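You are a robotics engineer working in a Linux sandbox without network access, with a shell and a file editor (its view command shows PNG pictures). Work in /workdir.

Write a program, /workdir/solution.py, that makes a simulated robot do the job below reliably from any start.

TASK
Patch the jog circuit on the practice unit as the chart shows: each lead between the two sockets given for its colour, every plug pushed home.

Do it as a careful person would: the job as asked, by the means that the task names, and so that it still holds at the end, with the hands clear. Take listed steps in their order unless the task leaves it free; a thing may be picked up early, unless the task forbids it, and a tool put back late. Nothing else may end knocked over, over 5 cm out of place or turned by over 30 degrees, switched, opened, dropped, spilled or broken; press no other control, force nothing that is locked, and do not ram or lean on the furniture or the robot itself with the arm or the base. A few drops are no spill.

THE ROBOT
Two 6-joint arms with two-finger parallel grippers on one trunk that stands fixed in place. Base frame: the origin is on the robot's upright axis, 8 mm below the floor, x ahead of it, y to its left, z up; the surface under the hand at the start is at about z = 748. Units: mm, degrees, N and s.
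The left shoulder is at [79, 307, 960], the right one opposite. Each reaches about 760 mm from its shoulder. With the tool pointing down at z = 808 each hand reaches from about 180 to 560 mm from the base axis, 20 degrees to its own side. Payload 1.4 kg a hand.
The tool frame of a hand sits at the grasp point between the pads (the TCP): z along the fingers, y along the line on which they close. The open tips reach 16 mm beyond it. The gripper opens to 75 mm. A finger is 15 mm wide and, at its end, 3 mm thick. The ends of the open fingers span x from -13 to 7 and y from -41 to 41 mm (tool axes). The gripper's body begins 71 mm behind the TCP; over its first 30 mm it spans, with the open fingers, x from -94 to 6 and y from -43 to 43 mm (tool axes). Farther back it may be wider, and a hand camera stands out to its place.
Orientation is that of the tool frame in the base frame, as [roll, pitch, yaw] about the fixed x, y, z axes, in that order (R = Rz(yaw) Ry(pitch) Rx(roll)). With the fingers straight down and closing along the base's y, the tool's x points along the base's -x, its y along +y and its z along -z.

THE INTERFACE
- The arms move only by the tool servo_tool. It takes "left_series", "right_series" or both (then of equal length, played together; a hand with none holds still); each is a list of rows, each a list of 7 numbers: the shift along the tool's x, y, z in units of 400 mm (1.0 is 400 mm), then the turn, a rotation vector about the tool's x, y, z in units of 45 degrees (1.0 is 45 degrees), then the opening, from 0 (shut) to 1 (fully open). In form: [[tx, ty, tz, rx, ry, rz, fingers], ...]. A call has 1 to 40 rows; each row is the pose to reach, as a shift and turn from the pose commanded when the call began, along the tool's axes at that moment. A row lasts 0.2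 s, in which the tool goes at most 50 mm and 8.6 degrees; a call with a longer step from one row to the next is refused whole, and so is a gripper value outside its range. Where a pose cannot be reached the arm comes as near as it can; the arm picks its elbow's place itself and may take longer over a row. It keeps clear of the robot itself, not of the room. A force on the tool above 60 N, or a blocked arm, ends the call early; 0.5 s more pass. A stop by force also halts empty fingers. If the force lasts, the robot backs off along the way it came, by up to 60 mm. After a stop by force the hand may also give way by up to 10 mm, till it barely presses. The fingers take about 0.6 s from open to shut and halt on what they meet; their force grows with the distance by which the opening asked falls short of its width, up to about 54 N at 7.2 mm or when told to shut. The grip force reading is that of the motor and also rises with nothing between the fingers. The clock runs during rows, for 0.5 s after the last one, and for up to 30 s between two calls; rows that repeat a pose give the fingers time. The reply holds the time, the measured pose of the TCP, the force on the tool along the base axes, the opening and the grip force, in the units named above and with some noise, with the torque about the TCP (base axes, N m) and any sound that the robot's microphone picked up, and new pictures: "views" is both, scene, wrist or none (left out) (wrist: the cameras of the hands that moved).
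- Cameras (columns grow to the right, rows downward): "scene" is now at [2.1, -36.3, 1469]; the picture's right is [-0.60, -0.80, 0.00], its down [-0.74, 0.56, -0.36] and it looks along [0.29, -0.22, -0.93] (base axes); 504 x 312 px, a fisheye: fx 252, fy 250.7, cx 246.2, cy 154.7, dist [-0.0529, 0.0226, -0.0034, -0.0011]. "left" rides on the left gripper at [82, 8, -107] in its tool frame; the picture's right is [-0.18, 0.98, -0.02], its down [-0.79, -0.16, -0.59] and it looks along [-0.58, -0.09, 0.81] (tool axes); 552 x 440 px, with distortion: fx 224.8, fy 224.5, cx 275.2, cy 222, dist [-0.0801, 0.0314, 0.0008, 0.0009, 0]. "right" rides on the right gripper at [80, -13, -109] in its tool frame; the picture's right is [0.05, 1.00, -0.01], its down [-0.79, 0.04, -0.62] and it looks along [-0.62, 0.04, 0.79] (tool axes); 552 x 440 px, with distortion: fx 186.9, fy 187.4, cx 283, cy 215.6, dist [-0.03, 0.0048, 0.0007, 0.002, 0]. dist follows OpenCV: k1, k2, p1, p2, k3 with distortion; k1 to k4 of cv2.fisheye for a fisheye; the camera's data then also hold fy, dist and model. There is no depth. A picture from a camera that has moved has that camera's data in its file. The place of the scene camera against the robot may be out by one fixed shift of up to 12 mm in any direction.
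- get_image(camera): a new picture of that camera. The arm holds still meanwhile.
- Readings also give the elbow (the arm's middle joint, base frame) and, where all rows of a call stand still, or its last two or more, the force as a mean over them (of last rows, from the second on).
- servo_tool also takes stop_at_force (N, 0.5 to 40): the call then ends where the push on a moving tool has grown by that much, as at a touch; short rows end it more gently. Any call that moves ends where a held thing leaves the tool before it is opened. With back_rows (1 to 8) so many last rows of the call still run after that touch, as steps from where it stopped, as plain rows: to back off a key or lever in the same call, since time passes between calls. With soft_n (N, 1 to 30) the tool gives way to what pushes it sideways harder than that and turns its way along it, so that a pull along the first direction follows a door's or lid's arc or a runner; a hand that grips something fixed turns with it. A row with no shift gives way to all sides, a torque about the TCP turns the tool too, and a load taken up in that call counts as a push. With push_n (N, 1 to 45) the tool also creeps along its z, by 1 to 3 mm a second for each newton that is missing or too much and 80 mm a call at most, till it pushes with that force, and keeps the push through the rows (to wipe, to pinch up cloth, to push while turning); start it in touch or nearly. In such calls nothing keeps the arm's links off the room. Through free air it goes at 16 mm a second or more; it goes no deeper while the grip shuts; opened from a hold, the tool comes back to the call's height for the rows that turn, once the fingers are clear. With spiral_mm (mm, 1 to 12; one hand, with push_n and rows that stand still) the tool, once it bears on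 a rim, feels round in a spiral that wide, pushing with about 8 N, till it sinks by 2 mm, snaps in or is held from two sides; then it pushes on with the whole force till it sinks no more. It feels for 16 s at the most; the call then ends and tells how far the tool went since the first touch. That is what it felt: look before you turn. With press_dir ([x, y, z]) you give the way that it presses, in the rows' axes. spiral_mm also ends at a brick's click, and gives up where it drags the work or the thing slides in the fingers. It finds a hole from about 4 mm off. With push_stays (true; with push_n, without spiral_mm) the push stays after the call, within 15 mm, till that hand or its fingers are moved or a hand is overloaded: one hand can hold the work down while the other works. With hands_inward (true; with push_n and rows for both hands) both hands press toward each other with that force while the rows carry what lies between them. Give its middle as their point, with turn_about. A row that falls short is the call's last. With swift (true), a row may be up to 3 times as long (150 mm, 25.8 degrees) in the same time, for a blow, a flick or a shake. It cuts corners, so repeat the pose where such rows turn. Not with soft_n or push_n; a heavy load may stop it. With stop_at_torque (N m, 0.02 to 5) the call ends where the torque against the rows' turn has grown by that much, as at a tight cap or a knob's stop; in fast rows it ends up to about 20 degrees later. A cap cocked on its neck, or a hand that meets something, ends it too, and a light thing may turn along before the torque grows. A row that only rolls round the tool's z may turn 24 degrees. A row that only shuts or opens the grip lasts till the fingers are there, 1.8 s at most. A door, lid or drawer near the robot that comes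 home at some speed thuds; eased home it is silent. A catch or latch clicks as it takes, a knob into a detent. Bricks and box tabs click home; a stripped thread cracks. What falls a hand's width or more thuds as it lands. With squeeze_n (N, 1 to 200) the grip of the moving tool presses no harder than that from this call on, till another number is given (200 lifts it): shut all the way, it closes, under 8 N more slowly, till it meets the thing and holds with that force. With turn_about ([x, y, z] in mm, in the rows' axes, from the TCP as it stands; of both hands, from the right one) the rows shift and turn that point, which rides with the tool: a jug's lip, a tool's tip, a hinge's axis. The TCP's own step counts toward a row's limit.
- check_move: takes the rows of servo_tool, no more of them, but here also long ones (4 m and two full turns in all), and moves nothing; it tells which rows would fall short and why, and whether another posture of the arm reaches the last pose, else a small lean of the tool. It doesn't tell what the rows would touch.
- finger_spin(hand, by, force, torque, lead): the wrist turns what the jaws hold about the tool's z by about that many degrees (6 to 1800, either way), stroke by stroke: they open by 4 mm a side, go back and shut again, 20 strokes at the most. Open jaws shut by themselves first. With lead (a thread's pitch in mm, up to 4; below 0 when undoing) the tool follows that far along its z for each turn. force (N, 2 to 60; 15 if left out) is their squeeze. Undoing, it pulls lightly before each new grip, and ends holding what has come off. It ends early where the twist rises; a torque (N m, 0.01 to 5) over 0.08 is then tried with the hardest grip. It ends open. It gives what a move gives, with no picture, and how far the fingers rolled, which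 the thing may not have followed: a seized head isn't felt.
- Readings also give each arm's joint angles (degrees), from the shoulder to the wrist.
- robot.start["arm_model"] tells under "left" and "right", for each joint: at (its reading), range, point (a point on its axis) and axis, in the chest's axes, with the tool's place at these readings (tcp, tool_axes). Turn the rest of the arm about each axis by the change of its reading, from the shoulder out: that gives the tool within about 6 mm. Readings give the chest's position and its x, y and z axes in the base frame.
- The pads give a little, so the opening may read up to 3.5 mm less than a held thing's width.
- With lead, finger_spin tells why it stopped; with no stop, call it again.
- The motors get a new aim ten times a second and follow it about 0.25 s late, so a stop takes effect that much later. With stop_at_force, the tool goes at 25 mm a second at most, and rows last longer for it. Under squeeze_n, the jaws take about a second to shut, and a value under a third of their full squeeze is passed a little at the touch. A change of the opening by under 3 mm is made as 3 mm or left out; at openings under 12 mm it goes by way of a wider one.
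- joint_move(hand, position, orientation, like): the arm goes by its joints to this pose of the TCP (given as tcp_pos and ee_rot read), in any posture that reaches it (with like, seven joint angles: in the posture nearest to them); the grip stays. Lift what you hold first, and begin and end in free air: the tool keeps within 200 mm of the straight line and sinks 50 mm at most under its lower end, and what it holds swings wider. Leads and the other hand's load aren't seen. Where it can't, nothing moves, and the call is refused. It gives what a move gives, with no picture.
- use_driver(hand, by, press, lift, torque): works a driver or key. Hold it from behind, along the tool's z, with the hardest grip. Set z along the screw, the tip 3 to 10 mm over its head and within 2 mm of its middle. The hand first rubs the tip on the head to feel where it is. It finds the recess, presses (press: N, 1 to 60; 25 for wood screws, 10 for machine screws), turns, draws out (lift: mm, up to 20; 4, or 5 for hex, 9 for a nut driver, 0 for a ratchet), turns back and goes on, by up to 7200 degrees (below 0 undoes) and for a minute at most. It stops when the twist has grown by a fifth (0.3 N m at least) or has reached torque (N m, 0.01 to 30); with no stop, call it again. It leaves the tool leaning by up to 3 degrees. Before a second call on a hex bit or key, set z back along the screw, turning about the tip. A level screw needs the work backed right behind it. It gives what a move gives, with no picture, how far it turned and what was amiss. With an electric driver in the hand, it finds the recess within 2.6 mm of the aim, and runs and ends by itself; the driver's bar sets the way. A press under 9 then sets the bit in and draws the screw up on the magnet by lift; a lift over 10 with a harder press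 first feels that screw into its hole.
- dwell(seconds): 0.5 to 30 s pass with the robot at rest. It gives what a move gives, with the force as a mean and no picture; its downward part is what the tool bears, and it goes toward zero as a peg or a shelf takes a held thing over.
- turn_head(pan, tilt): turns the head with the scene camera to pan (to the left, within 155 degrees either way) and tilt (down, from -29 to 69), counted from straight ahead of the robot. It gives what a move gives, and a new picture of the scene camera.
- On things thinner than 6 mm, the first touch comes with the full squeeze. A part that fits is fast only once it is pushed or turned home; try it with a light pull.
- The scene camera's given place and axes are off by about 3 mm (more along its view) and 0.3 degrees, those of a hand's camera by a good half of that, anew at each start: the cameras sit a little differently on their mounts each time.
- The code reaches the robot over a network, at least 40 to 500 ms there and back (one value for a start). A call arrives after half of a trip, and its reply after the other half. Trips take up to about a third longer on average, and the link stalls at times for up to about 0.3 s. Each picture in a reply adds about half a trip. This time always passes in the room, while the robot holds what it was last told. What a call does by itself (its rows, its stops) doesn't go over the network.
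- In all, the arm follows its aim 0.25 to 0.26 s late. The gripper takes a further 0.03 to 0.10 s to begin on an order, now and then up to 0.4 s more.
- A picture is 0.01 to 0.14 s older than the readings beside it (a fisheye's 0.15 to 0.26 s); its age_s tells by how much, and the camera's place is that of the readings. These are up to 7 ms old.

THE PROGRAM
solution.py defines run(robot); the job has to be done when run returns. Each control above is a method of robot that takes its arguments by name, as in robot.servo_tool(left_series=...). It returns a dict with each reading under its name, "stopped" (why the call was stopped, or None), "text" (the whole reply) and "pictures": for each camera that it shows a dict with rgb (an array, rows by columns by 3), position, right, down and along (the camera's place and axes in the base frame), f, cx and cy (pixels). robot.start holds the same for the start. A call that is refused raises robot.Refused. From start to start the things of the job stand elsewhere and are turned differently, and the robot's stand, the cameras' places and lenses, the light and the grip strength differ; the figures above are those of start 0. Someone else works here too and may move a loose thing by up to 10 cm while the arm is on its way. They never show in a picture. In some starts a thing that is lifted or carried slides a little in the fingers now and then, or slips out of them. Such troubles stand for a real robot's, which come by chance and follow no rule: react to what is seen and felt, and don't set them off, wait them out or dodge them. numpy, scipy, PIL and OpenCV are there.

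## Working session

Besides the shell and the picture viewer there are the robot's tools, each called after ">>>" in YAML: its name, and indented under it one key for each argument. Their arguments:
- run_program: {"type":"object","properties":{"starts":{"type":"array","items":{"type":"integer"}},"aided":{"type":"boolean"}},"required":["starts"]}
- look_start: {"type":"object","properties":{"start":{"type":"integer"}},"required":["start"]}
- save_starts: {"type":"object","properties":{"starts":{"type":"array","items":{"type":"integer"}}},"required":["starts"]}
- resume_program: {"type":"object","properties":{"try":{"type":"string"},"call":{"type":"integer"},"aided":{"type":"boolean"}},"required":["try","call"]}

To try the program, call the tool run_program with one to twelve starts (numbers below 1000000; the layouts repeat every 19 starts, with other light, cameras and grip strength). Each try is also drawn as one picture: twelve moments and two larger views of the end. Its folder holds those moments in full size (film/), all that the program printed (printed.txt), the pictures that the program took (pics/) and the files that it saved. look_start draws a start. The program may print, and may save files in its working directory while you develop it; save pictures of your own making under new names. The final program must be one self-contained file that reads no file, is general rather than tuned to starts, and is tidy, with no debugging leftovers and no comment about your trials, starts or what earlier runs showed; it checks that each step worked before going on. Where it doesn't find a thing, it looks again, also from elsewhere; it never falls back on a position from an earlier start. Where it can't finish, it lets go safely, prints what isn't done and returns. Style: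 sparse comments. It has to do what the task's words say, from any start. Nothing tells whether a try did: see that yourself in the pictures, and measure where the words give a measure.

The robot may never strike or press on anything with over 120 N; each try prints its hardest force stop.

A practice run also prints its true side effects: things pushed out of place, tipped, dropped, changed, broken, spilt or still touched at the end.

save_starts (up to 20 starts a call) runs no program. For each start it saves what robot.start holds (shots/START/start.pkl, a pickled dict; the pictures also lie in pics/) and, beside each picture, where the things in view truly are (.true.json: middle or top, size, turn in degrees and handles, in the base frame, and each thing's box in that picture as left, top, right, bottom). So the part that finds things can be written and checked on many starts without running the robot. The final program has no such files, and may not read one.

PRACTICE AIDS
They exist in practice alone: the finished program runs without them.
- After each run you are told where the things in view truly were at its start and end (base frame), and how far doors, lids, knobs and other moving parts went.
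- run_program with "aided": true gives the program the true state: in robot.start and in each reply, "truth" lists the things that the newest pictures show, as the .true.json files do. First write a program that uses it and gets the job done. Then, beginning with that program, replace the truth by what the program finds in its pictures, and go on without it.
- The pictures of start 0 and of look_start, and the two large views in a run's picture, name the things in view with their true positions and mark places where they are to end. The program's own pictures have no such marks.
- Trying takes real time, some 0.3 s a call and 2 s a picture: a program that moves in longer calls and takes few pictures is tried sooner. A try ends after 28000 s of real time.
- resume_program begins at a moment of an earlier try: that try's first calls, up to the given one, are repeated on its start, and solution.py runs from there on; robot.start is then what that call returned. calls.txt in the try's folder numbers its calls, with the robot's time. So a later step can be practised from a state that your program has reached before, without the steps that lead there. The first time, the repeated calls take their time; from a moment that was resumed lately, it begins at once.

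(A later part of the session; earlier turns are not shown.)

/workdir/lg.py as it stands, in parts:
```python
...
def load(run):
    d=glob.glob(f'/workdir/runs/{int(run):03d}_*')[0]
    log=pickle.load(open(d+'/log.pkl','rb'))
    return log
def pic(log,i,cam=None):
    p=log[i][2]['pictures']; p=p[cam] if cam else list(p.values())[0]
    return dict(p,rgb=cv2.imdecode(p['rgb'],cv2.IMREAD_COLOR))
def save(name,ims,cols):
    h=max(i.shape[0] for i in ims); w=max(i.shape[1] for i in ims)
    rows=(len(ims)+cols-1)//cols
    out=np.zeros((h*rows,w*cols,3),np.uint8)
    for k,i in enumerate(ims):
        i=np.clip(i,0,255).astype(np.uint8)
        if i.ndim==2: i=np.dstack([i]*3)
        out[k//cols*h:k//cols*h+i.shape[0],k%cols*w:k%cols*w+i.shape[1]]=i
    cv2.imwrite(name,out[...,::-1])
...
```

>>> run_program:
  starts: [0,1,2,4,5,6,7,8,9,10,16,18]
  aided: true

```text
start 0: the program ran to its end; ended at 41 s after 14 calls; force stops 0; side effects: none; picture: runs/008_start0/film.png
truly, at the start (base frame, mm): red practice lead middle [665.0, 104.0, 750.0]; red practice plug middle [533.0, 101.0, 754.0], turned 80.0 degrees; red practice plug middle [541.0, 150.0, 754.0], turned 80.0 degrees; yellow practice lead middle [369.0, -19.0, 750.0]; yellow practice plug middle [364.0, 114.0, 754.0], turned -9.0 degrees; yellow practice plug middle [413.0, 106.0, 754.0], turned -9.0 degrees; green practice lead middle [639.0, -490.0, 750.0]; green practice plug middle [537.0, -404.0, 754.0], turned -119.0 degrees; green practice plug middle [513.0, -447.0, 754.0], turned -119.0 degrees; blue practice lead middle [370.0, -211.0, 750.0]; blue practice plug middle [362.0, -344.0, 754.0], turned 8.0 degrees; blue practice plug middle [412.0, -337.0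, 754.0], turned 8.0 degrees; practice stop button middle [533.0, -222.0, 852.0], slid to -0.0 (shut 0.0, open 3.0); practice start button middle [531.0, -301.0, 852.0], slid to -0.0 (shut 0.0, open 3.0); practice unit middle [520.0, -143.0, 810.0], turned -92.0 degrees; folded blue work t-shirt middle [560.0, 385.0, 776.0], turned -91.0 degrees
truly, at the end (base frame, mm): red practice lead middle [665.0, 104.0, 750.0]; red practice plug middle [533.0, 101.0, 754.0], turned 80.0 degrees; red practice plug middle [541.0, 150.0, 754.0], turned 80.0 degrees; yellow practice lead middle [369.0, -19.0, 750.0]; yellow practice plug middle [364.0, 114.0, 754.0], turned -9.0 degrees; yellow practice plug middle [413.0, 106.0, 754.0], turned -9.0 degrees; green practice lead middle [639.0, -490.0, 750.0]; green practice plug middle [537.0, -404.0, 754.0], turned -119.0 degrees; green practice plug middle [513.0, -447.0, 754.0], turned -119.0 degrees; blue practice lead middle [370.0, -211.0, 750.0]; blue practice plug middle [362.0, -344.0, 754.0], turned 8.0 degrees; blue practice plug middle [412.0, -337.0, 754.0], turned 8.0 degrees; red coil middle [152.0, -747.0, 774.0], turned 126.0 degrees; practice start button middle [531.0, -301.0, 852.0], slid to -0.0 (shut 0.0, open 3.0); folded blue work t-shirt middle [560.0, 385.0, 776.0], turned -91.0 degrees; practice stop button middle [533.0, -222.0, 852.0], slid to -0.0 (shut 0.0, open 3.0)
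truly, parts that move: practice stop button slides from 0 (shut) to 3 (open) mm: -0 at the start, -0 to -0 on the way, -0 at the end; practice start button slides from 0 (shut) to 3 (open) mm: -0 at the start, -0 to -0 on the way, -0 at the end
[4 7s] search score 0.94
[4 7s] unit [ 469.  -134.   742.    -1.6] 0.99
[4 7s] vantage ((-70, 170, 0), 310, (5, 20, 35)) left [-87.7 168.5 193.3]
[5 12s] face left (30, 30) [-2.9  5.1 -8.7  3.4  0.2 -0. ] 2.19 [ 472.9 -139.2  749.4   -1.4] 1003.27
[5 12s] vantage ((260, 0, 100), 400, (50, 42, 58)) left [  8.4   1.  227.6]
[6 15s] vantage ((-70, -170, 0), 310, (5, 20, 35)) right [ -99.5 -163.9  185.1]
[8 25s] face right (28, 28) [ -2.1 -11.1  -7.4   1.4   1.6  -0.8] 2.91 [ 466.7 -143.2  748.3   -2.3] 1002.48
[8 25s] vantage ((20, -290, 0), 290, (5, 20, 35)) right [  -1.7 -283.4  166.6]
[9 28s] face right (18, 18) [ 1.6 -0.7 -3.7 -0.2 -0.3 -0.5] 2.84 [ 464.7 -142.4  750.1   -2.4] 988.33
[9 28s] vantage ((20, 290, 0), 290, (5, 20, 35)) left [-35.4 288.  165.8]
[11 35s] face left (18, 18) [-0.4 -1.   0.9  0.1  0.4  0.2] 2.13 [ 465.4 -143.8  748.3   -2.5] 988.74

start 1: the program ran to its end; ended at 41 s after 14 calls; force stops 0; side effects: none; picture: runs/008_start1/film.png
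truly, at the start (base frame, mm): red practice lead middle [628.0, 266.0, 752.0]; yellow practice lead middle [352.0, 163.0, 752.0]; yellow practice plug middle [326.0, 290.0, 755.0], turned 1.0 degrees; yellow practice plug middle [376.0, 291.0, 755.0], turned 1.0 degrees; green practice lead middle [580.0, -211.0, 752.0]; green practice plug middle [451.0, -197.0, 755.0], turned -85.0 degrees; green practice plug middle [456.0, -246.0, 755.0], turned -85.0 degrees; blue practice lead middle [327.0, -30.0, 744.0]; blue practice plug middle [370.0, -152.0, 755.0], turned 32.0 degrees; blue practice plug middle [412.0, -125.0, 755.0], turned 33.0 degrees; red coil middle [313.0, -637.0, 774.0], turned 135.0 degrees; folded blue work t-shirt middle [483.0, 573.0, 778.0], turned -83.0 degrees; folded blue work t-shirt middle [491.0, 565.0, 759.0], turned -86.0 degrees; practice start button middle [525.0, -121.0, 844.0], slid to -0.0 (shut 0.0, open 3.0)
truly, at the end (base frame, mm): red practice lead middle [628.0, 266.0, 752.0]; red practice plug middle [498.0, 240.0, 755.0], turned 76.0 degrees; red practice plug middle [510.0, 289.0, 755.0], turned 76.0 degrees; yellow practice lead middle [352.0, 163.0, 752.0]; yellow practice plug middle [376.0, 291.0, 755.0], turned 1.0 degrees; green practice lead middle [580.0, -211.0, 752.0]; green practice plug middle [451.0, -197.0, 755.0], turned -85.0 degrees; green practice plug middle [456.0, -246.0, 755.0], turned -85.0 degrees; blue practice lead middle [327.0, -30.0, 744.0]; red coil middle [313.0, -637.0, 774.0], turned 135.0 degrees; folded blue work t-shirt middle [483.0, 573.0, 778.0], turned -83.0 degrees; folded blue work t-shirt middle [491.0, 565.0, 759.0], turned -86.0 degrees
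truly, parts that move: practice start button slides from 0 (shut) to 3 (open) mm: -0 at the start, -0 to -0 on the way, -0 at the end; practice stop button slides from 0 (shut) to 3 (open) mm: -0 at the start, -0 to -0 on the way, -0 at the end
[4 7s] search score 0.94
[4 7s] unit [466.   22.1 742.    0.7] 0.89
[4 7s] vantage ((-70, 170, 0), 310, (5, 20, 35)) left [-112.5  191.6  183.6]
[5 11s] face left (27, 27) [ -8.7   1.7 -11.3   3.3   3.1   1. ] 3.98 [469.3  13.8 749.1   1.5] 900.48
[5 11s] vantage ((260, 0, 100), 400, (50, 42, 58)) left [ 16.1  31.5 231.5]
[6 15s] vantage ((-70, -170, 0), 310, (5, 20, 35)) left [-158.6 -148.4  166.4]
[7 18s] face left (25, 25) [  4.3   1.3 -10.   -0.3  -0.6  -1.3] 4.15 [465.3  15.  749.5   0.4] 893.39
[7 18s] vantage ((20, -290, 0), 290, (5, 20, 35)) right [ -10.7 -286.   157.6]
[9 28s] face right (9, 9) [-32.  -23.4  -7.   -5.1   0.3   2.3] 20.1 [454.1  -6.  742.6  -2.3] 898.28
[9 28s] vantage ((20, 290, 0), 290, (5, 20, 35)) left [-14.3 309.4 165.5]
[11 36s] face left (16, 16) [ 0.8 -0.9 -3.8  0.2  0.5  0.5] 7.03 [452.3  -4.8 742.2  -1.9] 896.39

start 2: the program ran to its end; ended at 41 s after 14 calls; force stops 0; side effects: none; picture: runs/008_start2/film.png
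truly, at the start (base frame, mm): red practice lead middle [641.0, 255.0, 751.0]; red practice plug middle [533.0, 185.0, 754.0], turned 114.0 degrees; red practice plug middle [512.0, 230.0, 754.0], turned 114.0 degrees; yellow practice lead middle [449.0, 77.0, 751.0]; yellow practice plug middle [411.0, 193.0, 754.0], turned 20.0 degrees; yellow practice plug middle [458.0, 210.0, 754.0], turned 20.0 degrees; green practice lead middle [596.0, -389.0, 751.0]; green practice plug middle [466.0, -373.0, 754.0], turned -108.0 degrees; blue practice lead middle [418.0, -169.0, 751.0]; blue practice plug middle [374.0, -292.0, 754.0], turned -9.0 degrees; blue practice plug middle [423.0, -299.0, 754.0], turned -9.0 degrees; red coil middle [150.0, -732.0, 775.0], turned -178.0 degrees; folded blue work t-shirt middle [588.0, 462.0, 777.0], turned -92.0 degrees; folded blue work t-shirt middle [595.0, 453.0, 757.0], turned -95.0 degrees; practice start button middle [534.0, -234.0, 845.0], slid to -0.0 (shut 0.0, open 3.0)
truly, at the end (base frame, mm): red practice lead middle [641.0, 255.0, 751.0]; red practice plug middle [533.0, 185.0, 754.0], turned 114.0 degrees; red practice plug middle [512.0, 230.0, 754.0], turned 114.0 degrees; yellow practice lead middle [449.0, 77.0, 751.0]; yellow practice plug middle [411.0, 193.0, 754.0], turned 20.0 degrees; yellow practice plug middle [458.0, 210.0, 754.0], turned 20.0 degrees; green practice lead middle [596.0, -389.0, 751.0]; green practice plug middle [482.0, -325.0, 754.0], turned -108.0 degrees; green practice plug middle [466.0, -373.0, 754.0], turned -108.0 degrees; blue practice lead middle [418.0, -169.0, 751.0]; blue practice plug middle [374.0, -292.0, 754.0], turned -9.0 degrees; blue practice plug middle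 [423.0, -299.0, 754.0], turned -9.0 degrees; red coil middle [150.0, -732.0, 775.0], turned -178.0 degrees; folded blue work t-shirt middle [588.0, 462.0, 777.0], turned -92.0 degrees; practice start button middle [534.0, -234.0, 845.0], slid to -0.0 (shut 0.0, open 3.0); folded blue work t-shirt middle [595.0, 453.0, 757.0], turned -95.0 degrees
truly, parts that move: practice start button slides from 0 (shut) to 3 (open) mm: -0 at the start, -0 to -0 on the way, -0 at the end; practice stop button slides from 0 (shut) to 3 (open) mm: -0 at the start, -0 to -0 on the way, -0 at the end
[4 7s] search score 0.92
[4 7s] unit [465.  -87.9 742.   -1.8] 0.91
[4 7s] vantage ((-70, 170, 0), 310, (5, 20, 35)) left [-93.6 176.  187.7]
[5 12s] face left (28, 28) [10.5 10.3 -0.4  1.7 -0.4 -1.8] 1.87 [476.4 -80.3 745.8  -1.5] 911.39
[5 12s] vantage ((260, 0, 100), 400, (50, 42, 58)) left [ 27.4   9.2 251. ]
[6 15s] vantage ((-70, -170, 0), 310, (5, 20, 35)) right [ -81.  -163.   195.3]
[8 24s] face right (27, 27) [-5.3 -2.8 -7.9  1.7  0.6 -1.2] 1.03 [475.5 -82.  746.2  -1.6] 917.63
[8 24s] vantage ((20, -290, 0), 290, (5, 20, 35)) right [  15.3 -283.   176.3]
[9 27s] face right (14, 14) [-0.  -1.8 -4.8 -0.2 -0.4 -0.3] 3.23 [474.4 -80.1 747.3  -2. ] 907.7
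[9 27s] vantage ((20, 290, 0), 290, (5, 20, 35)) left [  3.9 295.2 169.1]
[11 35s] tips left 33.5 [-5.3  0.9 -4.1  0.7] 4.13 [ 1.3 -2.7 -2. ]
[11 35s] face left (16, 16) [ 0.6  0.2 -3.1 -0.   0.4  0.2] 3.28 [472.9 -82.7 748.4  -1.9] 905.13

start 4: the program ran to its end; ended at 40 s after 14 calls; force stops 0; side effects: none; picture: runs/008_start4/film.png
truly, at the start (base frame, mm): red practice plug middle [633.0, 261.0, 746.0], turned 125.0 degrees; yellow practice lead middle [420.0, 60.0, 743.0]; yellow practice plug middle [393.0, 186.0, 746.0], turned 1.0 degrees; yellow practice plug middle [443.0, 187.0, 746.0], turned 1.0 degrees; green practice lead middle [706.0, -278.0, 743.0]; green practice plug middle [577.0, -268.0, 746.0], turned -105.0 degrees; blue practice lead middle [467.0, -142.0, 743.0]; blue practice plug middle [436.0, -268.0, 746.0], turned -3.0 degrees; blue practice plug middle [486.0, -270.0, 746.0], turned -3.0 degrees; red coil middle [287.0, -701.0, 766.0], turned -166.0 degrees; practice unit middle [570.0, 19.0, 796.0], turned -95.0 degrees; practice stop button middle [577.0, -52.0, 834.0], slid to -0.0 (shut 0.0, open 3.0)
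truly, at the end (base frame, mm): red practice lead middle [726.0, 348.0, 743.0]; red practice plug middle [633.0, 261.0, 746.0], turned 125.0 degrees; red practice plug middle [604.0, 302.0, 746.0], turned 125.0 degrees; yellow practice lead middle [420.0, 60.0, 743.0]; yellow practice plug middle [393.0, 186.0, 746.0], turned 1.0 degrees; yellow practice plug middle [443.0, 187.0, 746.0], turned 1.0 degrees; green practice lead middle [706.0, -278.0, 743.0]; green practice plug middle [590.0, -220.0, 746.0], turned -105.0 degrees; green practice plug middle [577.0, -268.0, 746.0], turned -105.0 degrees; blue practice lead middle [467.0, -142.0, 743.0]; blue practice plug middle [436.0, -268.0, 746.0], turned -3.0 degrees; blue practice plug middle [486.0, -270.0, 746.0], turned -3.0 degrees; red coil middle [287.0, -701.0, 766.0], turned -166.0 degrees; folded blue work t-shirt middle [583.0, 527.0, 769.0], turned -88.0 degrees; folded blue work t-shirt middle [591.0, 519.0, 750.0], turned -90.0 degrees
truly, parts that move: practice stop button slides from 0 (shut) to 3 (open) mm: -0 at the start, -0 to -0 on the way, -0 at the end; practice start button slides from 0 (shut) to 3 (open) mm: -0 at the start, -0 to -0 on the way, -0 at the end
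[4 7s] search score 0.89
[4 7s] unit [508.1  17.9 742.   -5.2] 0.86
[4 7s] vantage ((-70, 170, 0), 310, (5, 20, 35)) left [-87.4 146.7 191.3]
[5 12s] face left (27, 27) [18.9 12.6  5.   4.5 -0.8  1.1] 4.03 [525.7  24.2 748.6  -6.1] 872.14
[5 12s] vantage ((260, 0, 100), 400, (50, 42, 58)) left [ 30.7 -28.4 260.8]
[6 15s] vantage ((-70, -170, 0), 310, (5, 20, 35)) right [-111.1 -162.8  178.4]
[8 24s] face right (26, 26) [-9.9  0.3 -5.1  5.7 -1.8  0.5] 6.71 [528.9  22.7 748.5  -5.6] 881.6
[8 24s] vantage ((20, -290, 0), 290, (5, 20, 35)) right [ -12.4 -282.6  160.4]
[9 27s] face right (19, 19) [ 4.5  5.2 -5.   0.1 -0.7 -0.1] 9.24 [531.3  25.  746.   -5.3] 873.36
[9 27s] vantage ((20, 290, 0), 290, (5, 20, 35)) left [-34.7 267.8 163.9]
[11 35s] tips left 34.3 [-1.6  1.7 -0.7  1.6] 1.27 [-0.3 -1.  -1.7]
[11 35s] face left (16, 16) [ 1.1 -0.1 -1.3 -0.5  0.4  0.5] 3.8 [529.   24.  748.4  -5.1] 871.36

start 5: the program ran to its end; ended at 29 s after 12 calls; force stops 0; side effects: none; picture: runs/008_start5/film.png
truly, at the start (base frame, mm): red practice lead middle [607.0, 572.0, 751.0]; red practice plug middle [495.0, 499.0, 755.0], turned 112.0 degrees; red practice plug middle [476.0, 546.0, 755.0], turned 112.0 degrees; yellow practice lead middle [421.0, 362.0, 751.0]; yellow practice plug middle [377.0, 488.0, 755.0], turned 9.0 degrees; yellow practice plug middle [426.0, 496.0, 755.0], turned 9.0 degrees; green practice lead middle [653.0, -52.0, 751.0]; green practice plug middle [521.0, -35.0, 755.0], turned -86.0 degrees; green practice plug middle [524.0, -85.0, 755.0], turned -86.0 degrees; blue practice lead middle [351.0, 219.0, 749.0]; blue practice plug middle [399.0, 94.0, 755.0], turned 32.0 degrees; blue practice plug middle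 [441.0, 120.0, 755.0], turned 32.0 degrees; red coil middle [234.0, -411.0, 776.0], turned 150.0 degrees; practice start button middle [608.0, 78.0, 855.0], slid to -0.0 (shut 0.0, open 3.0)
truly, at the end (base frame, mm): red practice lead middle [607.0, 572.0, 751.0]; red practice plug middle [495.0, 499.0, 755.0], turned 112.0 degrees; red practice plug middle [476.0, 546.0, 755.0], turned 112.0 degrees; yellow practice lead middle [421.0, 362.0, 751.0]; yellow practice plug middle [377.0, 488.0, 755.0], turned 9.0 degrees; yellow practice plug middle [426.0, 496.0, 755.0], turned 9.0 degrees; green practice lead middle [653.0, -52.0, 751.0]; blue practice lead middle [351.0, 219.0, 749.0]; blue practice plug middle [399.0, 94.0, 755.0], turned 32.0 degrees; blue practice plug middle [441.0, 120.0, 755.0], turned 32.0 degrees; red coil middle [234.0, -411.0, 776.0], turned 150.0 degrees
truly, parts that move: practice start button slides from 0 (shut) to 3 (open) mm: -0 at the start, -0 to -0 on the way, -0 at the end; practice stop button slides from 0 (shut) to 3 (open) mm: -0 at the start, -0 to -0 on the way, -0 at the end
[4 6s] search score 0.91
[4 6s] unit [496.  220.  742.   10.1] 1.02
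[4 6s] vantage ((-70, 170, 0), 310, (5, 20, 35)) left [-109.3  166.9  184.8]
[5 10s] face left (24, 24) [-3.9 16.7  4.9  5.3  2.  -0.6] 6.59 [520.7 222.5 751.2  10.6] 1015.54
[5 10s] vantage ((260, 0, 100), 400, (50, 42, 58)) left [ 16.7  -2.6 233.6]
[6 13s] vantage ((-70, -170, 0), 310, (5, 20, 35)) left [-155.8 -173.1  168.4]
[7 16s] face left (25, 25) [ 3.4  1.8 -6.3 -0.1 -0.6 -0.9] 3.5 [521.1 222.4 747.5   9.8] 1016.0
[7 16s] vantage ((20, -290, 0), 290, (5, 20, 35)) left [ -84.4 -255.4  129. ]
[8 18s] face left (12, 12) [-1.7  0.4  0.4 -0.2 -0.4 -0.3] 2.45 [521.9 222.3 746.4   9.6] 1019.13
[8 18s] vantage ((20, 290, 0), 290, (5, 20, 35)) left [-10.7 286.8 166.7]
[9 24s] face left (15, 15) [ 0.3 -1.9 -5.2  0.1  0.5  0.2] 10.95 [520.3 222.3 741.4   9.8] 1016.28

start 6: the program ran to its end; ended at 34 s after 12 calls; force stops 0; side effects: none; picture: runs/008_start6/film.png
truly, at the start (base frame, mm): red practice lead middle [494.0, 423.0, 745.0]; red practice plug middle [362.0, 394.0, 749.0], turned 88.0 degrees; red practice plug middle [364.0, 444.0, 749.0], turned 88.0 degrees; yellow practice lead middle [341.0, 174.0, 745.0]; yellow practice plug middle [357.0, 307.0, 749.0], turned -18.0 degrees; yellow practice plug middle [405.0, 292.0, 749.0], turned -18.0 degrees; green practice lead middle [613.0, -113.0, 745.0]; green practice plug middle [483.0, -82.0, 749.0], turned -92.0 degrees; green practice plug middle [481.0, -132.0, 749.0], turned -92.0 degrees; blue practice lead middle [379.0, 30.0, 745.0]; blue practice plug middle [342.0, -99.0, 749.0], turned -5.0 degrees; blue practice plug middle [392.0, -104.0, 749.0], turned -5.0 degrees; practice unit middle [510.0, 174.0, 807.0], turned -87.0 degrees; practice stop button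 middle [531.0, 93.0, 851.0], slid to -0.0 (shut 0.0, open 3.0); practice start button middle [535.0, 11.0, 851.0], slid to -0.0 (shut 0.0, open 3.0)
truly, at the end (base frame, mm): red practice lead middle [494.0, 423.0, 745.0]; red practice plug middle [362.0, 394.0, 749.0], turned 88.0 degrees; red practice plug middle [364.0, 444.0, 749.0], turned 88.0 degrees; yellow practice lead middle [341.0, 174.0, 745.0]; yellow practice plug middle [357.0, 307.0, 749.0], turned -18.0 degrees; yellow practice plug middle [405.0, 292.0, 749.0], turned -18.0 degrees; green practice lead middle [613.0, -113.0, 745.0]; green practice plug middle [481.0, -132.0, 749.0], turned -92.0 degrees; blue practice lead middle [379.0, 30.0, 745.0]; blue practice plug middle [342.0, -99.0, 749.0], turned -5.0 degrees; blue practice plug middle [392.0, -104.0, 749.0], turned -5.0 degrees; red coil middle [199.0, -469.0, 771.0], turned 135.0 degrees; folded blue work t-shirt middle [506.0, 709.0, 771.0], turned -87.0 degrees; folded blue work t-shirt middle [514.0, 701.0, 752.0], turned -90.0 degrees
truly, parts that move: practice stop button slides from 0 (shut) to 3 (open) mm: -0 at the start, -0 to -0 on the way, -0 at the end; practice start button slides from 0 (shut) to 3 (open) mm: -0 at the start, -0 to -0 on the way, -0 at the end
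[4 9s] search score 0.95
[4 9s] unit [438.1 172.  742.    3.1] 1.02
[4 9s] vantage ((-70, 170, 0), 310, (5, 20, 35)) left [-72.4 157.7 196. ]
[5 12s] face left (26, 26) [ 4.7  1.9  2.6 -0.9 -1.  -0.4] 0.45 [439.6 176.4 741.6   2.8] 1018.81
[5 12s] vantage ((260, 0, 100), 400, (50, 42, 58)) left [ 39.3 -12.5 277.9]
[6 16s] vantage ((-70, -170, 0), 310, (5, 20, 35)) left [-123.  -182.3  188.7]
[7 19s] face left (27, 27) [-2.4  4.9  0.1  0.5 -0.9 -1.2] 13.86 [443.9 175.7 737.1   3.2] 1029.56
[7 19s] vantage ((20, -290, 0), 290, (5, 20, 35)) left [ -65.2 -302.2  155.1]
[8 22s] face left (13, 13) [-0.3 -2.5 -1.3  0.2 -0.2 -0.2] 2.53 [442.3 176.3 738.7   3.2] 1026.86
[8 22s] vantage ((20, 290, 0), 290, (5, 20, 35)) left [-22.1 277.8 171.9]
[9 28s] tips left 34.5 [-4.4  2.8 -4.2  2.8] 2.35 [-0.5 -2.7 -1.2]
[9 28s] face left (16, 16) [-0.4 -1.5 -1.7  0.4  0.1  0.6] 6.34 [441.4 173.6 741.2   3.3] 1024.98

start 7: the program ran to its end; ended at 42 s after 14 calls; force stops 0; side effects: none; picture: runs/008_start7/film.png
truly, at the start (base frame, mm): red practice lead middle [603.0, 357.0, 736.0]; red practice plug middle [495.0, 293.0, 740.0], turned 118.0 degrees; red practice plug middle [471.0, 337.0, 740.0], turned 118.0 degrees; yellow practice lead middle [411.0, 39.0, 737.0]; yellow practice plug middle [374.0, 164.0, 740.0], turned 6.0 degrees; yellow practice plug middle [424.0, 169.0, 740.0], turned 6.0 degrees; green practice lead middle [600.0, -184.0, 736.0]; green practice plug middle [468.0, -203.0, 740.0], turned -57.0 degrees; green practice plug middle [495.0, -245.0, 740.0], turned -57.0 degrees; blue practice lead middle [321.0, -48.0, 734.0]; blue practice plug middle [367.0, -171.0, 740.0], turned 31.0 degrees; blue practice plug middle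 [409.0, -145.0, 740.0], turned 31.0 degrees; practice start button middle [527.0, -128.0, 833.0], slid to -0.0 (shut 0.0, open 3.0); practice stop button middle [537.0, -54.0, 833.0], slid to -0.0 (shut 0.0, open 3.0); practice unit middle [533.0, 22.0, 793.0], turned -98.0 degrees
truly, at the end (base frame, mm): red practice lead middle [603.0, 357.0, 736.0]; red practice plug middle [495.0, 293.0, 740.0], turned 118.0 degrees; red practice plug middle [471.0, 337.0, 740.0], turned 118.0 degrees; yellow practice lead middle [411.0, 39.0, 737.0]; yellow practice plug middle [374.0, 164.0, 740.0], turned 6.0 degrees; yellow practice plug middle [424.0, 169.0, 740.0], turned 6.0 degrees; green practice lead middle [600.0, -184.0, 736.0]; green practice plug middle [468.0, -203.0, 740.0], turned -57.0 degrees; green practice plug middle [495.0, -245.0, 740.0], turned -57.0 degrees; blue practice lead middle [321.0, -48.0, 734.0]; blue practice plug middle [367.0, -171.0, 740.0], turned 31.0 degrees; red coil middle [192.0, -607.0, 759.0], turned 136.0 degrees; folded blue work t-shirt middle [546.0, 551.0, 763.0], turned -90.0 degrees; folded blue work t-shirt middle [553.0, 542.0, 743.0], turned -92.0 degrees
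truly, parts that move: practice start button slides from 0 (shut) to 3 (open) mm: -0 at the start, -0 to -0 on the way, -0 at the end; practice stop button slides from 0 (shut) to 3 (open) mm: -0 at the start, -0 to -0 on the way, -0 at the end
[4 9s] search score 0.92
[4 9s] unit [459.  26. 742.  -8.] 0.92
[4 9s] vantage ((-70, 170, 0), 310, (5, 20, 35)) left [-90.1 140.7 189.4]
[5 13s] face left (22, 22) [ 8.6  4.3  7.4 -0.6  0.6  0.4] 0.38 [465.7  30.9 741.2  -8.2] 917.82
[5 13s] vantage ((260, 0, 100), 400, (50, 42, 58)) left [ 29.8 -33.9 257. ]
[6 16s] vantage ((-70, -170, 0), 310, (5, 20, 35)) left [-138.4 -199.3  177.7]
[7 19s] face left (28, 28) [-5.7  1.2 -4.6 -0.2 -0.5 -0.9] 3.07 [468.6  28.1 735.4  -8.6] 934.03
[7 19s] vantage ((20, -290, 0), 290, (5, 20, 35)) right [  -3.8 -267.4  165.7]
[9 29s] face right (18, 18) [ 3.9  3.3  2.6 -1.8 -0.4 -0.6] 0.85 [469.   29.9 735.9  -8.4] 933.34
[9 29s] vantage ((20, 290, 0), 290, (5, 20, 35)) left [  7.  261.8 170.6]
[11 37s] face left (11, 11) [ 0.3 -3.4  0.3  0.3  0.3  0.3] 7.27 [465.4  31.9 737.5  -8. ] 930.1

start 8: the program ran to its end; ended at 41 s after 14 calls; force stops 0; side effects: none; picture: runs/008_start8/film.png
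truly, at the start (base frame, mm): red practice lead middle [704.0, 293.0, 746.0]; yellow practice lead middle [417.0, 180.0, 746.0]; yellow practice plug middle [433.0, 311.0, 750.0], turned -18.0 degrees; yellow practice plug middle [481.0, 296.0, 750.0], turned -18.0 degrees; green practice lead middle [678.0, -298.0, 746.0]; blue practice lead middle [469.0, -113.0, 746.0]; blue practice plug middle [411.0, -231.0, 750.0], turned -16.0 degrees; blue practice plug middle [459.0, -245.0, 750.0], turned -16.0 degrees; red coil middle [274.0, -639.0, 768.0], turned 156.0 degrees; folded blue work t-shirt middle [612.0, 581.0, 772.0], turned -90.0 degrees; folded blue work t-shirt middle [620.0, 572.0, 752.0], turned -93.0 degrees
truly, at the end (base frame, mm): red practice lead middle [704.0, 293.0, 746.0]; red practice plug middle [572.0, 282.0, 750.0], turned 84.0 degrees; red practice plug middle [578.0, 332.0, 750.0], turned 84.0 degrees; yellow practice lead middle [417.0, 180.0, 746.0]; yellow practice plug middle [433.0, 311.0, 750.0], turned -18.0 degrees; yellow practice plug middle [481.0, 296.0, 750.0], turned -18.0 degrees; green practice lead middle [678.0, -298.0, 746.0]; green practice plug middle [583.0, -206.0, 750.0], turned -123.0 degrees; green practice plug middle [555.0, -248.0, 750.0], turned -123.0 degrees; blue practice lead middle [469.0, -113.0, 746.0]; blue practice plug middle [411.0, -231.0, 750.0], turned -16.0 degrees; blue practice plug middle [459.0, -245.0, 750.0], turned -16.0 degrees; red coil middle [274.0, -639.0, 768.0], turned 156.0 degrees
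truly, parts that move: practice stop button slides from 0 (shut) to 3 (open) mm: -0 at the start, -0 to -0 on the way, -0 at the end; practice start button slides from 0 (shut) to 3 (open) mm: -0 at the start, -0 to -0 on the way, -0 at the end
[4 7s] search score 0.91
[4 7s] unit [524.   53.  742.   -0.7] 0.97
[4 7s] vantage ((-70, 170, 0), 310, (5, 20, 35)) left [-72.9 167.4 193.9]
[5 11s] face left (27, 27) [-3.7  3.4 -5.2  2.5  0.   0.5] 1.08 [527.4  47.9 747.1  -0.8] 977.42
[5 11s] vantage ((260, 0, 100), 400, (50, 42, 58)) left [ 40.4  -2.3 276.2]
[6 14s] vantage ((-70, -170, 0), 310, (5, 20, 35)) left [-169.5 -172.6  166.5]
[7 17s] face left (29, 29) [ 0.5  4.7  1.5  0.2 -0.1 -0.9] 4.66 [529.   48.  743.9  -0.7] 975.58
[7 17s] vantage ((20, -290, 0), 290, (5, 20, 35)) right [  -9.3 -298.3  164.4]
[9 28s] face right (16, 16) [  0.1  -8.1 -12.1  -0.9   0.   -0. ] 3.14 [521.3  40.7 746.   -1.8] 971.38
[9 28s] vantage ((20, 290, 0), 290, (5, 20, 35)) left [-22.1 287.3 169.7]
[11 36s] face left (14, 14) [-0.1 -1.1 -0.1  0.3  0.2  0.4] 3.07 [522.5  39.7 744.   -1.8] 973.4

start 9: the program ran to its end; ended at 47 s after 14 calls; force stops 0; side effects: none; picture: runs/008_start9/film.png
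truly, at the start (base frame, mm): red practice lead middle [573.0, 357.0, 742.0]; red practice plug middle [448.0, 311.0, 746.0], turned 99.0 degrees; red practice plug middle [439.0, 361.0, 746.0], turned 99.0 degrees; yellow practice lead middle [367.0, 104.0, 742.0]; yellow practice plug middle [401.0, 233.0, 746.0], turned -22.0 degrees; yellow practice plug middle [446.0, 212.0, 746.0], turned -24.0 degrees; green practice lead middle [636.0, -214.0, 742.0]; green practice plug middle [504.0, -195.0, 746.0], turned -87.0 degrees; green practice plug middle [506.0, -244.0, 746.0], turned -87.0 degrees; blue practice lead middle [397.0, -12.0, 742.0]; blue practice plug middle [348.0, -136.0, 746.0], turned -8.0 degrees; blue practice plug middle [398.0, -145.0, 746.0], turned -7.0 degrees; red coil middle [126.0, -607.0, 766.0], turned 144.0 degrees; folded blue work t-shirt middle [604.0, 587.0, 768.0], turned -94.0 degrees; folded blue work t-shirt middle [611.0, 578.0, 749.0], turned -96.0 degrees
truly, at the end (base frame, mm): red practice lead middle [573.0, 357.0, 742.0]; red practice plug middle [448.0, 311.0, 746.0], turned 99.0 degrees; red practice plug middle [439.0, 361.0, 746.0], turned 99.0 degrees; yellow practice lead middle [367.0, 104.0, 742.0]; yellow practice plug middle [401.0, 233.0, 746.0], turned -22.0 degrees; yellow practice plug middle [446.0, 212.0, 746.0], turned -24.0 degrees; green practice lead middle [636.0, -214.0, 742.0]; green practice plug middle [504.0, -195.0, 746.0], turned -87.0 degrees; green practice plug middle [506.0, -244.0, 746.0], turned -87.0 degrees; blue practice lead middle [397.0, -12.0, 742.0]; blue practice plug middle [348.0, -136.0, 746.0], turned -8.0 degrees; blue practice plug middle [398.0, -145.0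, 746.0], turned -7.0 degrees; red coil middle [126.0, -607.0, 766.0], turned 144.0 degrees; folded blue work t-shirt middle [604.0, 587.0, 768.0], turned -94.0 degrees
truly, parts that move: practice stop button slides from 0 (shut) to 3 (open) mm: -0 at the start, -0 to -0 on the way, -0 at the end; practice start button slides from 0 (shut) to 3 (open) mm: -0 at the start, -0 to -0 on the way, -0 at the end
[4 8s] search score 0.94
[4 8s] unit [506.2  63.7 742.   -7.6] 1.05
[4 8s] vantage ((-70, 170, 0), 310, (5, 20, 35)) left [-92.9 171.8 189.2]
[5 13s] face left (29, 29) [-12.1 -14.8   5.1   0.1   0.8  -3. ] 1.79 [500.3  62.2 734.1  -5.9] 1041.91
[5 13s] vantage ((260, 0, 100), 400, (50, 42, 58)) left [ 27.4   6.6 253.6]
[6 17s] vantage ((-70, -170, 0), 310, (5, 20, 35)) left [-141.1 -168.2  176.8]
[7 20s] face left (28, 28) [10.   1.1 -8.   0.1 -0.9 -1.4] 9.61 [497.8  65.9 731.5  -7.3] 1024.22
[7 20s] vantage ((20, -290, 0), 290, (5, 20, 35)) right [   6.5 -302.7  170.4]
[9 31s] face right (10, 10) [-10.7   4.3  -8.7  -0.1   2.3  -2.1] 4.0 [497.8  63.7 732.1  -7.5] 1025.76
[9 31s] vantage ((20, 290, 0), 290, (5, 20, 35)) left [-39.2 290.7 160.7]
[11 40s] face left (16, 16) [ 1.  -0.9 -0.5  0.1  0.2  0.5] 3.05 [497.5  63.9 731.4  -7.4] 1026.11

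start 10: the program ran to its end; ended at 39 s after 14 calls; force stops 0; side effects: none; picture: runs/008_start10/film.png
truly, at the start (base frame, mm): red practice lead middle [656.0, 300.0, 734.0]; red practice plug middle [563.0, 211.0, 737.0], turned 124.0 degrees; red practice plug middle [534.0, 253.0, 737.0], turned 124.0 degrees; yellow practice lead middle [446.0, 98.0, 734.0]; yellow practice plug middle [428.0, 227.0, 737.0], turned -3.0 degrees; yellow practice plug middle [478.0, 224.0, 737.0], turned -3.0 degrees; green practice lead middle [711.0, -267.0, 734.0]; blue practice lead middle [438.0, -176.0, 734.0]; blue practice plug middle [424.0, -304.0, 737.0], turned 5.0 degrees; blue practice plug middle [473.0, -300.0, 737.0], turned 5.0 degrees; red coil middle [212.0, -638.0, 759.0], turned 151.0 degrees; folded blue work t-shirt middle [601.0, 512.0, 760.0], turned -90.0 degrees; folded blue work t-shirt middle [609.0, 503.0, 741.0], turned -93.0 degrees
truly, at the end (base frame, mm): red practice lead middle [656.0, 300.0, 734.0]; red practice plug middle [563.0, 211.0, 737.0], turned 124.0 degrees; red practice plug middle [534.0, 253.0, 737.0], turned 124.0 degrees; yellow practice lead middle [446.0, 98.0, 734.0]; yellow practice plug middle [428.0, 227.0, 737.0], turned -3.0 degrees; yellow practice plug middle [478.0, 224.0, 737.0], turned -3.0 degrees; green practice lead middle [711.0, -267.0, 734.0]; green practice plug middle [582.0, -269.0, 737.0], turned -78.0 degrees; green practice plug middle [592.0, -318.0, 737.0], turned -78.0 degrees; blue practice lead middle [438.0, -176.0, 734.0]; blue practice plug middle [424.0, -304.0, 737.0], turned 5.0 degrees; blue practice plug middle [473.0, -300.0, 737.0], turned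 5.0 degrees; red coil middle [212.0, -638.0, 759.0], turned 151.0 degrees; folded blue work t-shirt middle [601.0, 512.0, 760.0], turned -90.0 degrees
truly, parts that move: practice stop button slides from 0 (shut) to 3 (open) mm: -0 at the start, -0 to -0 on the way, -0 at the end; practice start button slides from 0 (shut) to 3 (open) mm: -0 at the start, -0 to -0 on the way, -0 at the end
[4 7s] search score 0.93
[4 7s] unit [478.  -38.1 742.    2.2] 0.86
[4 7s] vantage ((-70, 170, 0), 310, (5, 20, 35)) left [-100.8  185.5  187.8]
[5 12s] vantage ((260, 0, 100), 400, (50, 42, 58)) left [ 22.   22.5 244.8]
[6 15s] vantage ((-70, -170, 0), 310, (5, 20, 35)) right [ -76.6 -180.7  195.4]
[8 24s] face right (27, 27) [-7.6 11.3 10.  -1.2  3.2  0.6] 2.63 [485.2 -43.7 741.1   3.3] 859.56
[8 24s] vantage ((20, -290, 0), 290, (5, 20, 35)) right [ -26.  -299.7  170.2]
[9 26s] face right (24, 24) [-6.6 -3.7 -1.8 -0.5 -0.6 -0.7] 4.1 [490.9 -38.3 736.2   1.8] 884.31
[9 26s] vantage ((20, 290, 0), 290, (5, 20, 35)) left [ -3.  303.9 169.4]
[11 34s] face left (22, 22) [14.   5.8  7.3  2.7 -0.7  3.5] 4.91 [498.9 -39.7 733.5   0.8] 890.45

start 16: the program ran to its end; ended at 27 s after 12 calls; force stops 0; side effects: none; picture: runs/008_start16/film.png
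truly, at the start (base frame, mm): red practice lead middle [253.0, 672.0, 749.0]; red practice plug middle [243.0, 545.0, 753.0], turned 170.0 degrees; red practice plug middle [194.0, 554.0, 753.0], turned 170.0 degrees; yellow practice lead middle [316.0, 258.0, 749.0]; yellow practice plug middle [204.0, 328.0, 753.0], turned 49.0 degrees; yellow practice plug middle [240.0, 363.0, 753.0], turned 41.0 degrees; green practice lead middle [646.0, 261.0, 749.0]; green practice plug middle [545.0, 174.0, 753.0], turned -17.0 degrees; green practice plug middle [593.0, 160.0, 753.0], turned -17.0 degrees; blue practice lead middle [382.0, 279.0, 750.0]; blue practice plug middle [425.0, 159.0, 753.0], turned 30.0 degrees; red coil middle [610.0, -386.0, 773.0], turned -146.0 degrees; practice stop button middle [489.0, 379.0, 843.0], slid to -0.0 (shut 0.0, open 3.0); practice unit middle [421.0, 407.0, 804.0], turned -33.0 degrees; practice start button middle [550.0, 340.0, 843.0], slid to -0.0 (shut 0.0, open 3.0); wiring chart middle [594.0, 529.0, 882.0], turned -40.0 degrees
truly, at the end (base frame, mm): red practice lead middle [253.0, 672.0, 749.0]; red practice plug middle [243.0, 545.0, 753.0], turned 170.0 degrees; red practice plug middle [194.0, 554.0, 753.0], turned 170.0 degrees; yellow practice lead middle [316.0, 258.0, 749.0]; yellow practice plug middle [204.0, 328.0, 753.0], turned 49.0 degrees; yellow practice plug middle [240.0, 363.0, 753.0], turned 41.0 degrees; green practice lead middle [646.0, 261.0, 749.0]; blue practice lead middle [382.0, 279.0, 750.0]; practice unit middle [421.0, 407.0, 804.0], turned -33.0 degrees; practice stop button middle [489.0, 379.0, 843.0], slid to -0.0 (shut 0.0, open 3.0); wiring chart middle [594.0, 529.0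, 882.0], turned -40.0 degrees; folded blue work t-shirt middle [47.0, 757.0, 775.0], turned -46.0 degrees; folded blue work t-shirt middle [59.0, 756.0, 756.0], turned -48.0 degrees; red coil middle [610.0, -386.0, 773.0], turned -146.0 degrees
truly, parts that move: practice stop button slides from 0 (shut) to 3 (open) mm: -0 at the start, -0 to -0 on the way, -0 at the end; practice start button slides from 0 (shut) to 3 (open) mm: -0 at the start, -0 to -0 on the way, -0 at the end
[4 7s] search score 0.92
[4 7s] unit [387.2 371.5 742.   57.4] 0.9
[4 7s] vantage ((-70, 170, 0), 310, (5, 20, 35)) left [-81.  139.  194.1]
[5 10s] face left (22, 22) [ 2.3 -6.5 -2.7 -4.9  1.2 -4.7] 6.78 [370.7 372.9 740.4  59.4] 905.54
[5 10s] vantage ((260, 0, 100), 400, (50, 42, 58)) left [ 34.5 -36.9 269.9]
[6 13s] vantage ((-70, -170, 0), 310, (5, 20, 35)) left [-130.9 -201.   184.6]
[7 16s] face left (29, 29) [-10.4 -15.7 -16.4   0.3  -1.2  -1.6] 12.3 [368.  367.7 736.5  57.3] 925.92
[7 16s] vantage ((20, -290, 0), 290, (5, 20, 35)) left [ -76.3 -286.6  149.3]
[8 18s] face left (12, 12) [-3.3  1.  -0.5 -0.1 -0.3 -0.3] 4.21 [368.3 366.9 734.9  57. ] 928.38
[8 18s] vantage ((20, 290, 0), 290, (5, 20, 35)) left [ 15.3 260.3 175.1]
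[9 24s] face left (16, 16) [-5.4  3.5 -2.9 -0.2  0.4  0.5] 16.28 [373.1 366.3 739.4  56.4] 926.26

start 18: the program ran to its end; ended at 33 s after 12 calls; force stops 0; side effects: none; picture: runs/008_start18/film.png
truly, at the start (base frame, mm): red practice lead middle [656.0, -237.0, 739.0]; red practice plug middle [574.0, -135.0, 742.0], turned 28.0 degrees; red practice plug middle [618.0, -111.0, 742.0], turned 28.0 degrees; yellow practice lead middle [312.0, -160.0, 726.0]; yellow practice plug middle [434.0, -114.0, 742.0], turned -83.0 degrees; yellow practice plug middle [440.0, -163.0, 742.0], turned -84.0 degrees; green practice lead middle [307.0, -602.0, 739.0]; green practice plug middle [215.0, -503.0, 742.0], turned -113.0 degrees; green practice plug middle [195.0, -549.0, 742.0], turned -113.0 degrees; blue practice lead middle [262.0, -280.0, 739.0]; blue practice plug middle [181.0, -384.0, 742.0], turned -27.0 degrees; blue practice plug middle [226.0, -407.0, 742.0], turned -27.0 degrees; practice stop button middle [404.0, -469.0, 837.0], slid to -0.0 (shut 0.0, open 3.0); practice start button middle [356.0, -528.0, 837.0], slid to -0.0 (shut 0.0, open 3.0); practice unit middle [440.0, -400.0, 796.0], turned -129.0 degrees; wiring chart middle [580.0, -551.0, 866.0], turned -134.0 degrees
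truly, at the end (base frame, mm): red practice lead middle [656.0, -237.0, 739.0]; red practice plug middle [574.0, -135.0, 742.0], turned 28.0 degrees; red practice plug middle [618.0, -111.0, 742.0], turned 28.0 degrees; yellow practice lead middle [312.0, -160.0, 726.0]; yellow practice plug middle [434.0, -114.0, 742.0], turned -83.0 degrees; yellow practice plug middle [440.0, -163.0, 742.0], turned -84.0 degrees; green practice lead middle [307.0, -602.0, 739.0]; green practice plug middle [215.0, -503.0, 742.0], turned -113.0 degrees; green practice plug middle [195.0, -549.0, 742.0], turned -113.0 degrees; blue practice lead middle [262.0, -280.0, 739.0]; blue practice plug middle [181.0, -384.0, 742.0], turned -27.0 degrees; blue practice plug middle [226.0, -407.0, 742.0], turned -27.0 degrees; practice start button middle [356.0, -528.0, 837.0], slid to -0.0 (shut 0.0, open 3.0); practice stop button middle [404.0, -469.0, 837.0], slid to -0.0 (shut 0.0, open 3.0); practice unit middle [440.0, -400.0, 796.0], turned -129.0 degrees; wiring chart middle [580.0, -551.0, 866.0], turned -134.0 degrees
truly, parts that move: practice stop button slides from 0 (shut) to 3 (open) mm: -0 at the start, -0 to -0 on the way, -0 at the end; practice start button slides from 0 (shut) to 3 (open) mm: -0 at the start, -0 to -0 on the way, -0 at the end
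[4 6s] search score 0.94
[4 6s] unit [ 388. -363.  742.  -39.] 0.94
[4 6s] vantage ((-70, 170, 0), 310, (5, 20, 35)) right [-100.7  160.9  183.3]
[5 11s] face right (27, 27) [ 9.8  7.6  8.4  2.5 -3.6  0.3] 2.61 [ 398.  -362.5  744.9  -40.7] 940.44
[5 11s] vantage ((260, 0, 100), 400, (50, 42, 58)) right [ 25.2 -12.7 242.1]
[6 14s] vantage ((-70, -170, 0), 310, (5, 20, 35)) right [-100.7 -179.1  183.3]
[7 17s] face right (26, 26) [-0.1  5.8  8.3  0.8 -0.5 -0.3] 5.56 [ 404.9 -365.   740.7  -39.2] 944.92
[7 17s] vantage ((20, -290, 0), 290, (5, 20, 35)) right [  -3.  -298.3  164.8]
[8 20s] face right (20, 20) [-0.2  2.4 -1.6  0.2 -0.6 -0.3] 6.97 [ 405.8 -365.   740.3  -39. ] 946.56
[8 20s] vantage ((20, 290, 0), 290, (5, 20, 35)) right [-82.3 281.7 131.3]
[9 26s] face right (17, 17) [ 1.7 -1.2 -0.9 -0.1  0.2  0.1] 2.06 [ 406.5 -366.5  739.   -39.2] 948.98
```

```bash
cd /workdir; cat >> lg.py <<'E'
E
python3 - <<'E'
s=open('lg.py').read()
s=s.replace("""    d=glob.glob(f'/workdir/runs/{int(run):03d}_*')[0]""","""    run,_,st=str(run).partition('/')
    d=glob.glob(f'/workdir/runs/{int(run):03d}_start{st or "*"}')[0]""")
s=s.replace("def save(","""def reply(log,i):
    r=dict(log[i][2]); r['pictures']={k:pic(log,i,k) for k in r['pictures']}; return r
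def things(log,name,upto=None):
    d={}
    for n,kw,r in log[:upto]:
        for t in r.get('truth') or []:
            if t['name']==name: d[tuple(t['centre'])]=t
    return list(d.values())
def save(""")
open('lg.py','w').write(s)
E
python3 - <<'E'
from lg import *
ims=[]
for st,ids in ((1,(5,6,7,9)),(10,(5,6,8,11)),(16,(5,6,9,12)),(18,(5,6,8,12))):
    log=load(f'8/{st}')
    for i in ids:
        im=pic(log,i)['rgb']; 
        if 'scene' not in log[i][2]['pictures']: im=im[::-1,::-1]
        ims.append(cv2.resize(im,None,fx=.75,fy=.75,interpolation=cv2.INTER_AREA))
save('v/m.png',ims,4)
E
```

```text
(no output)
```

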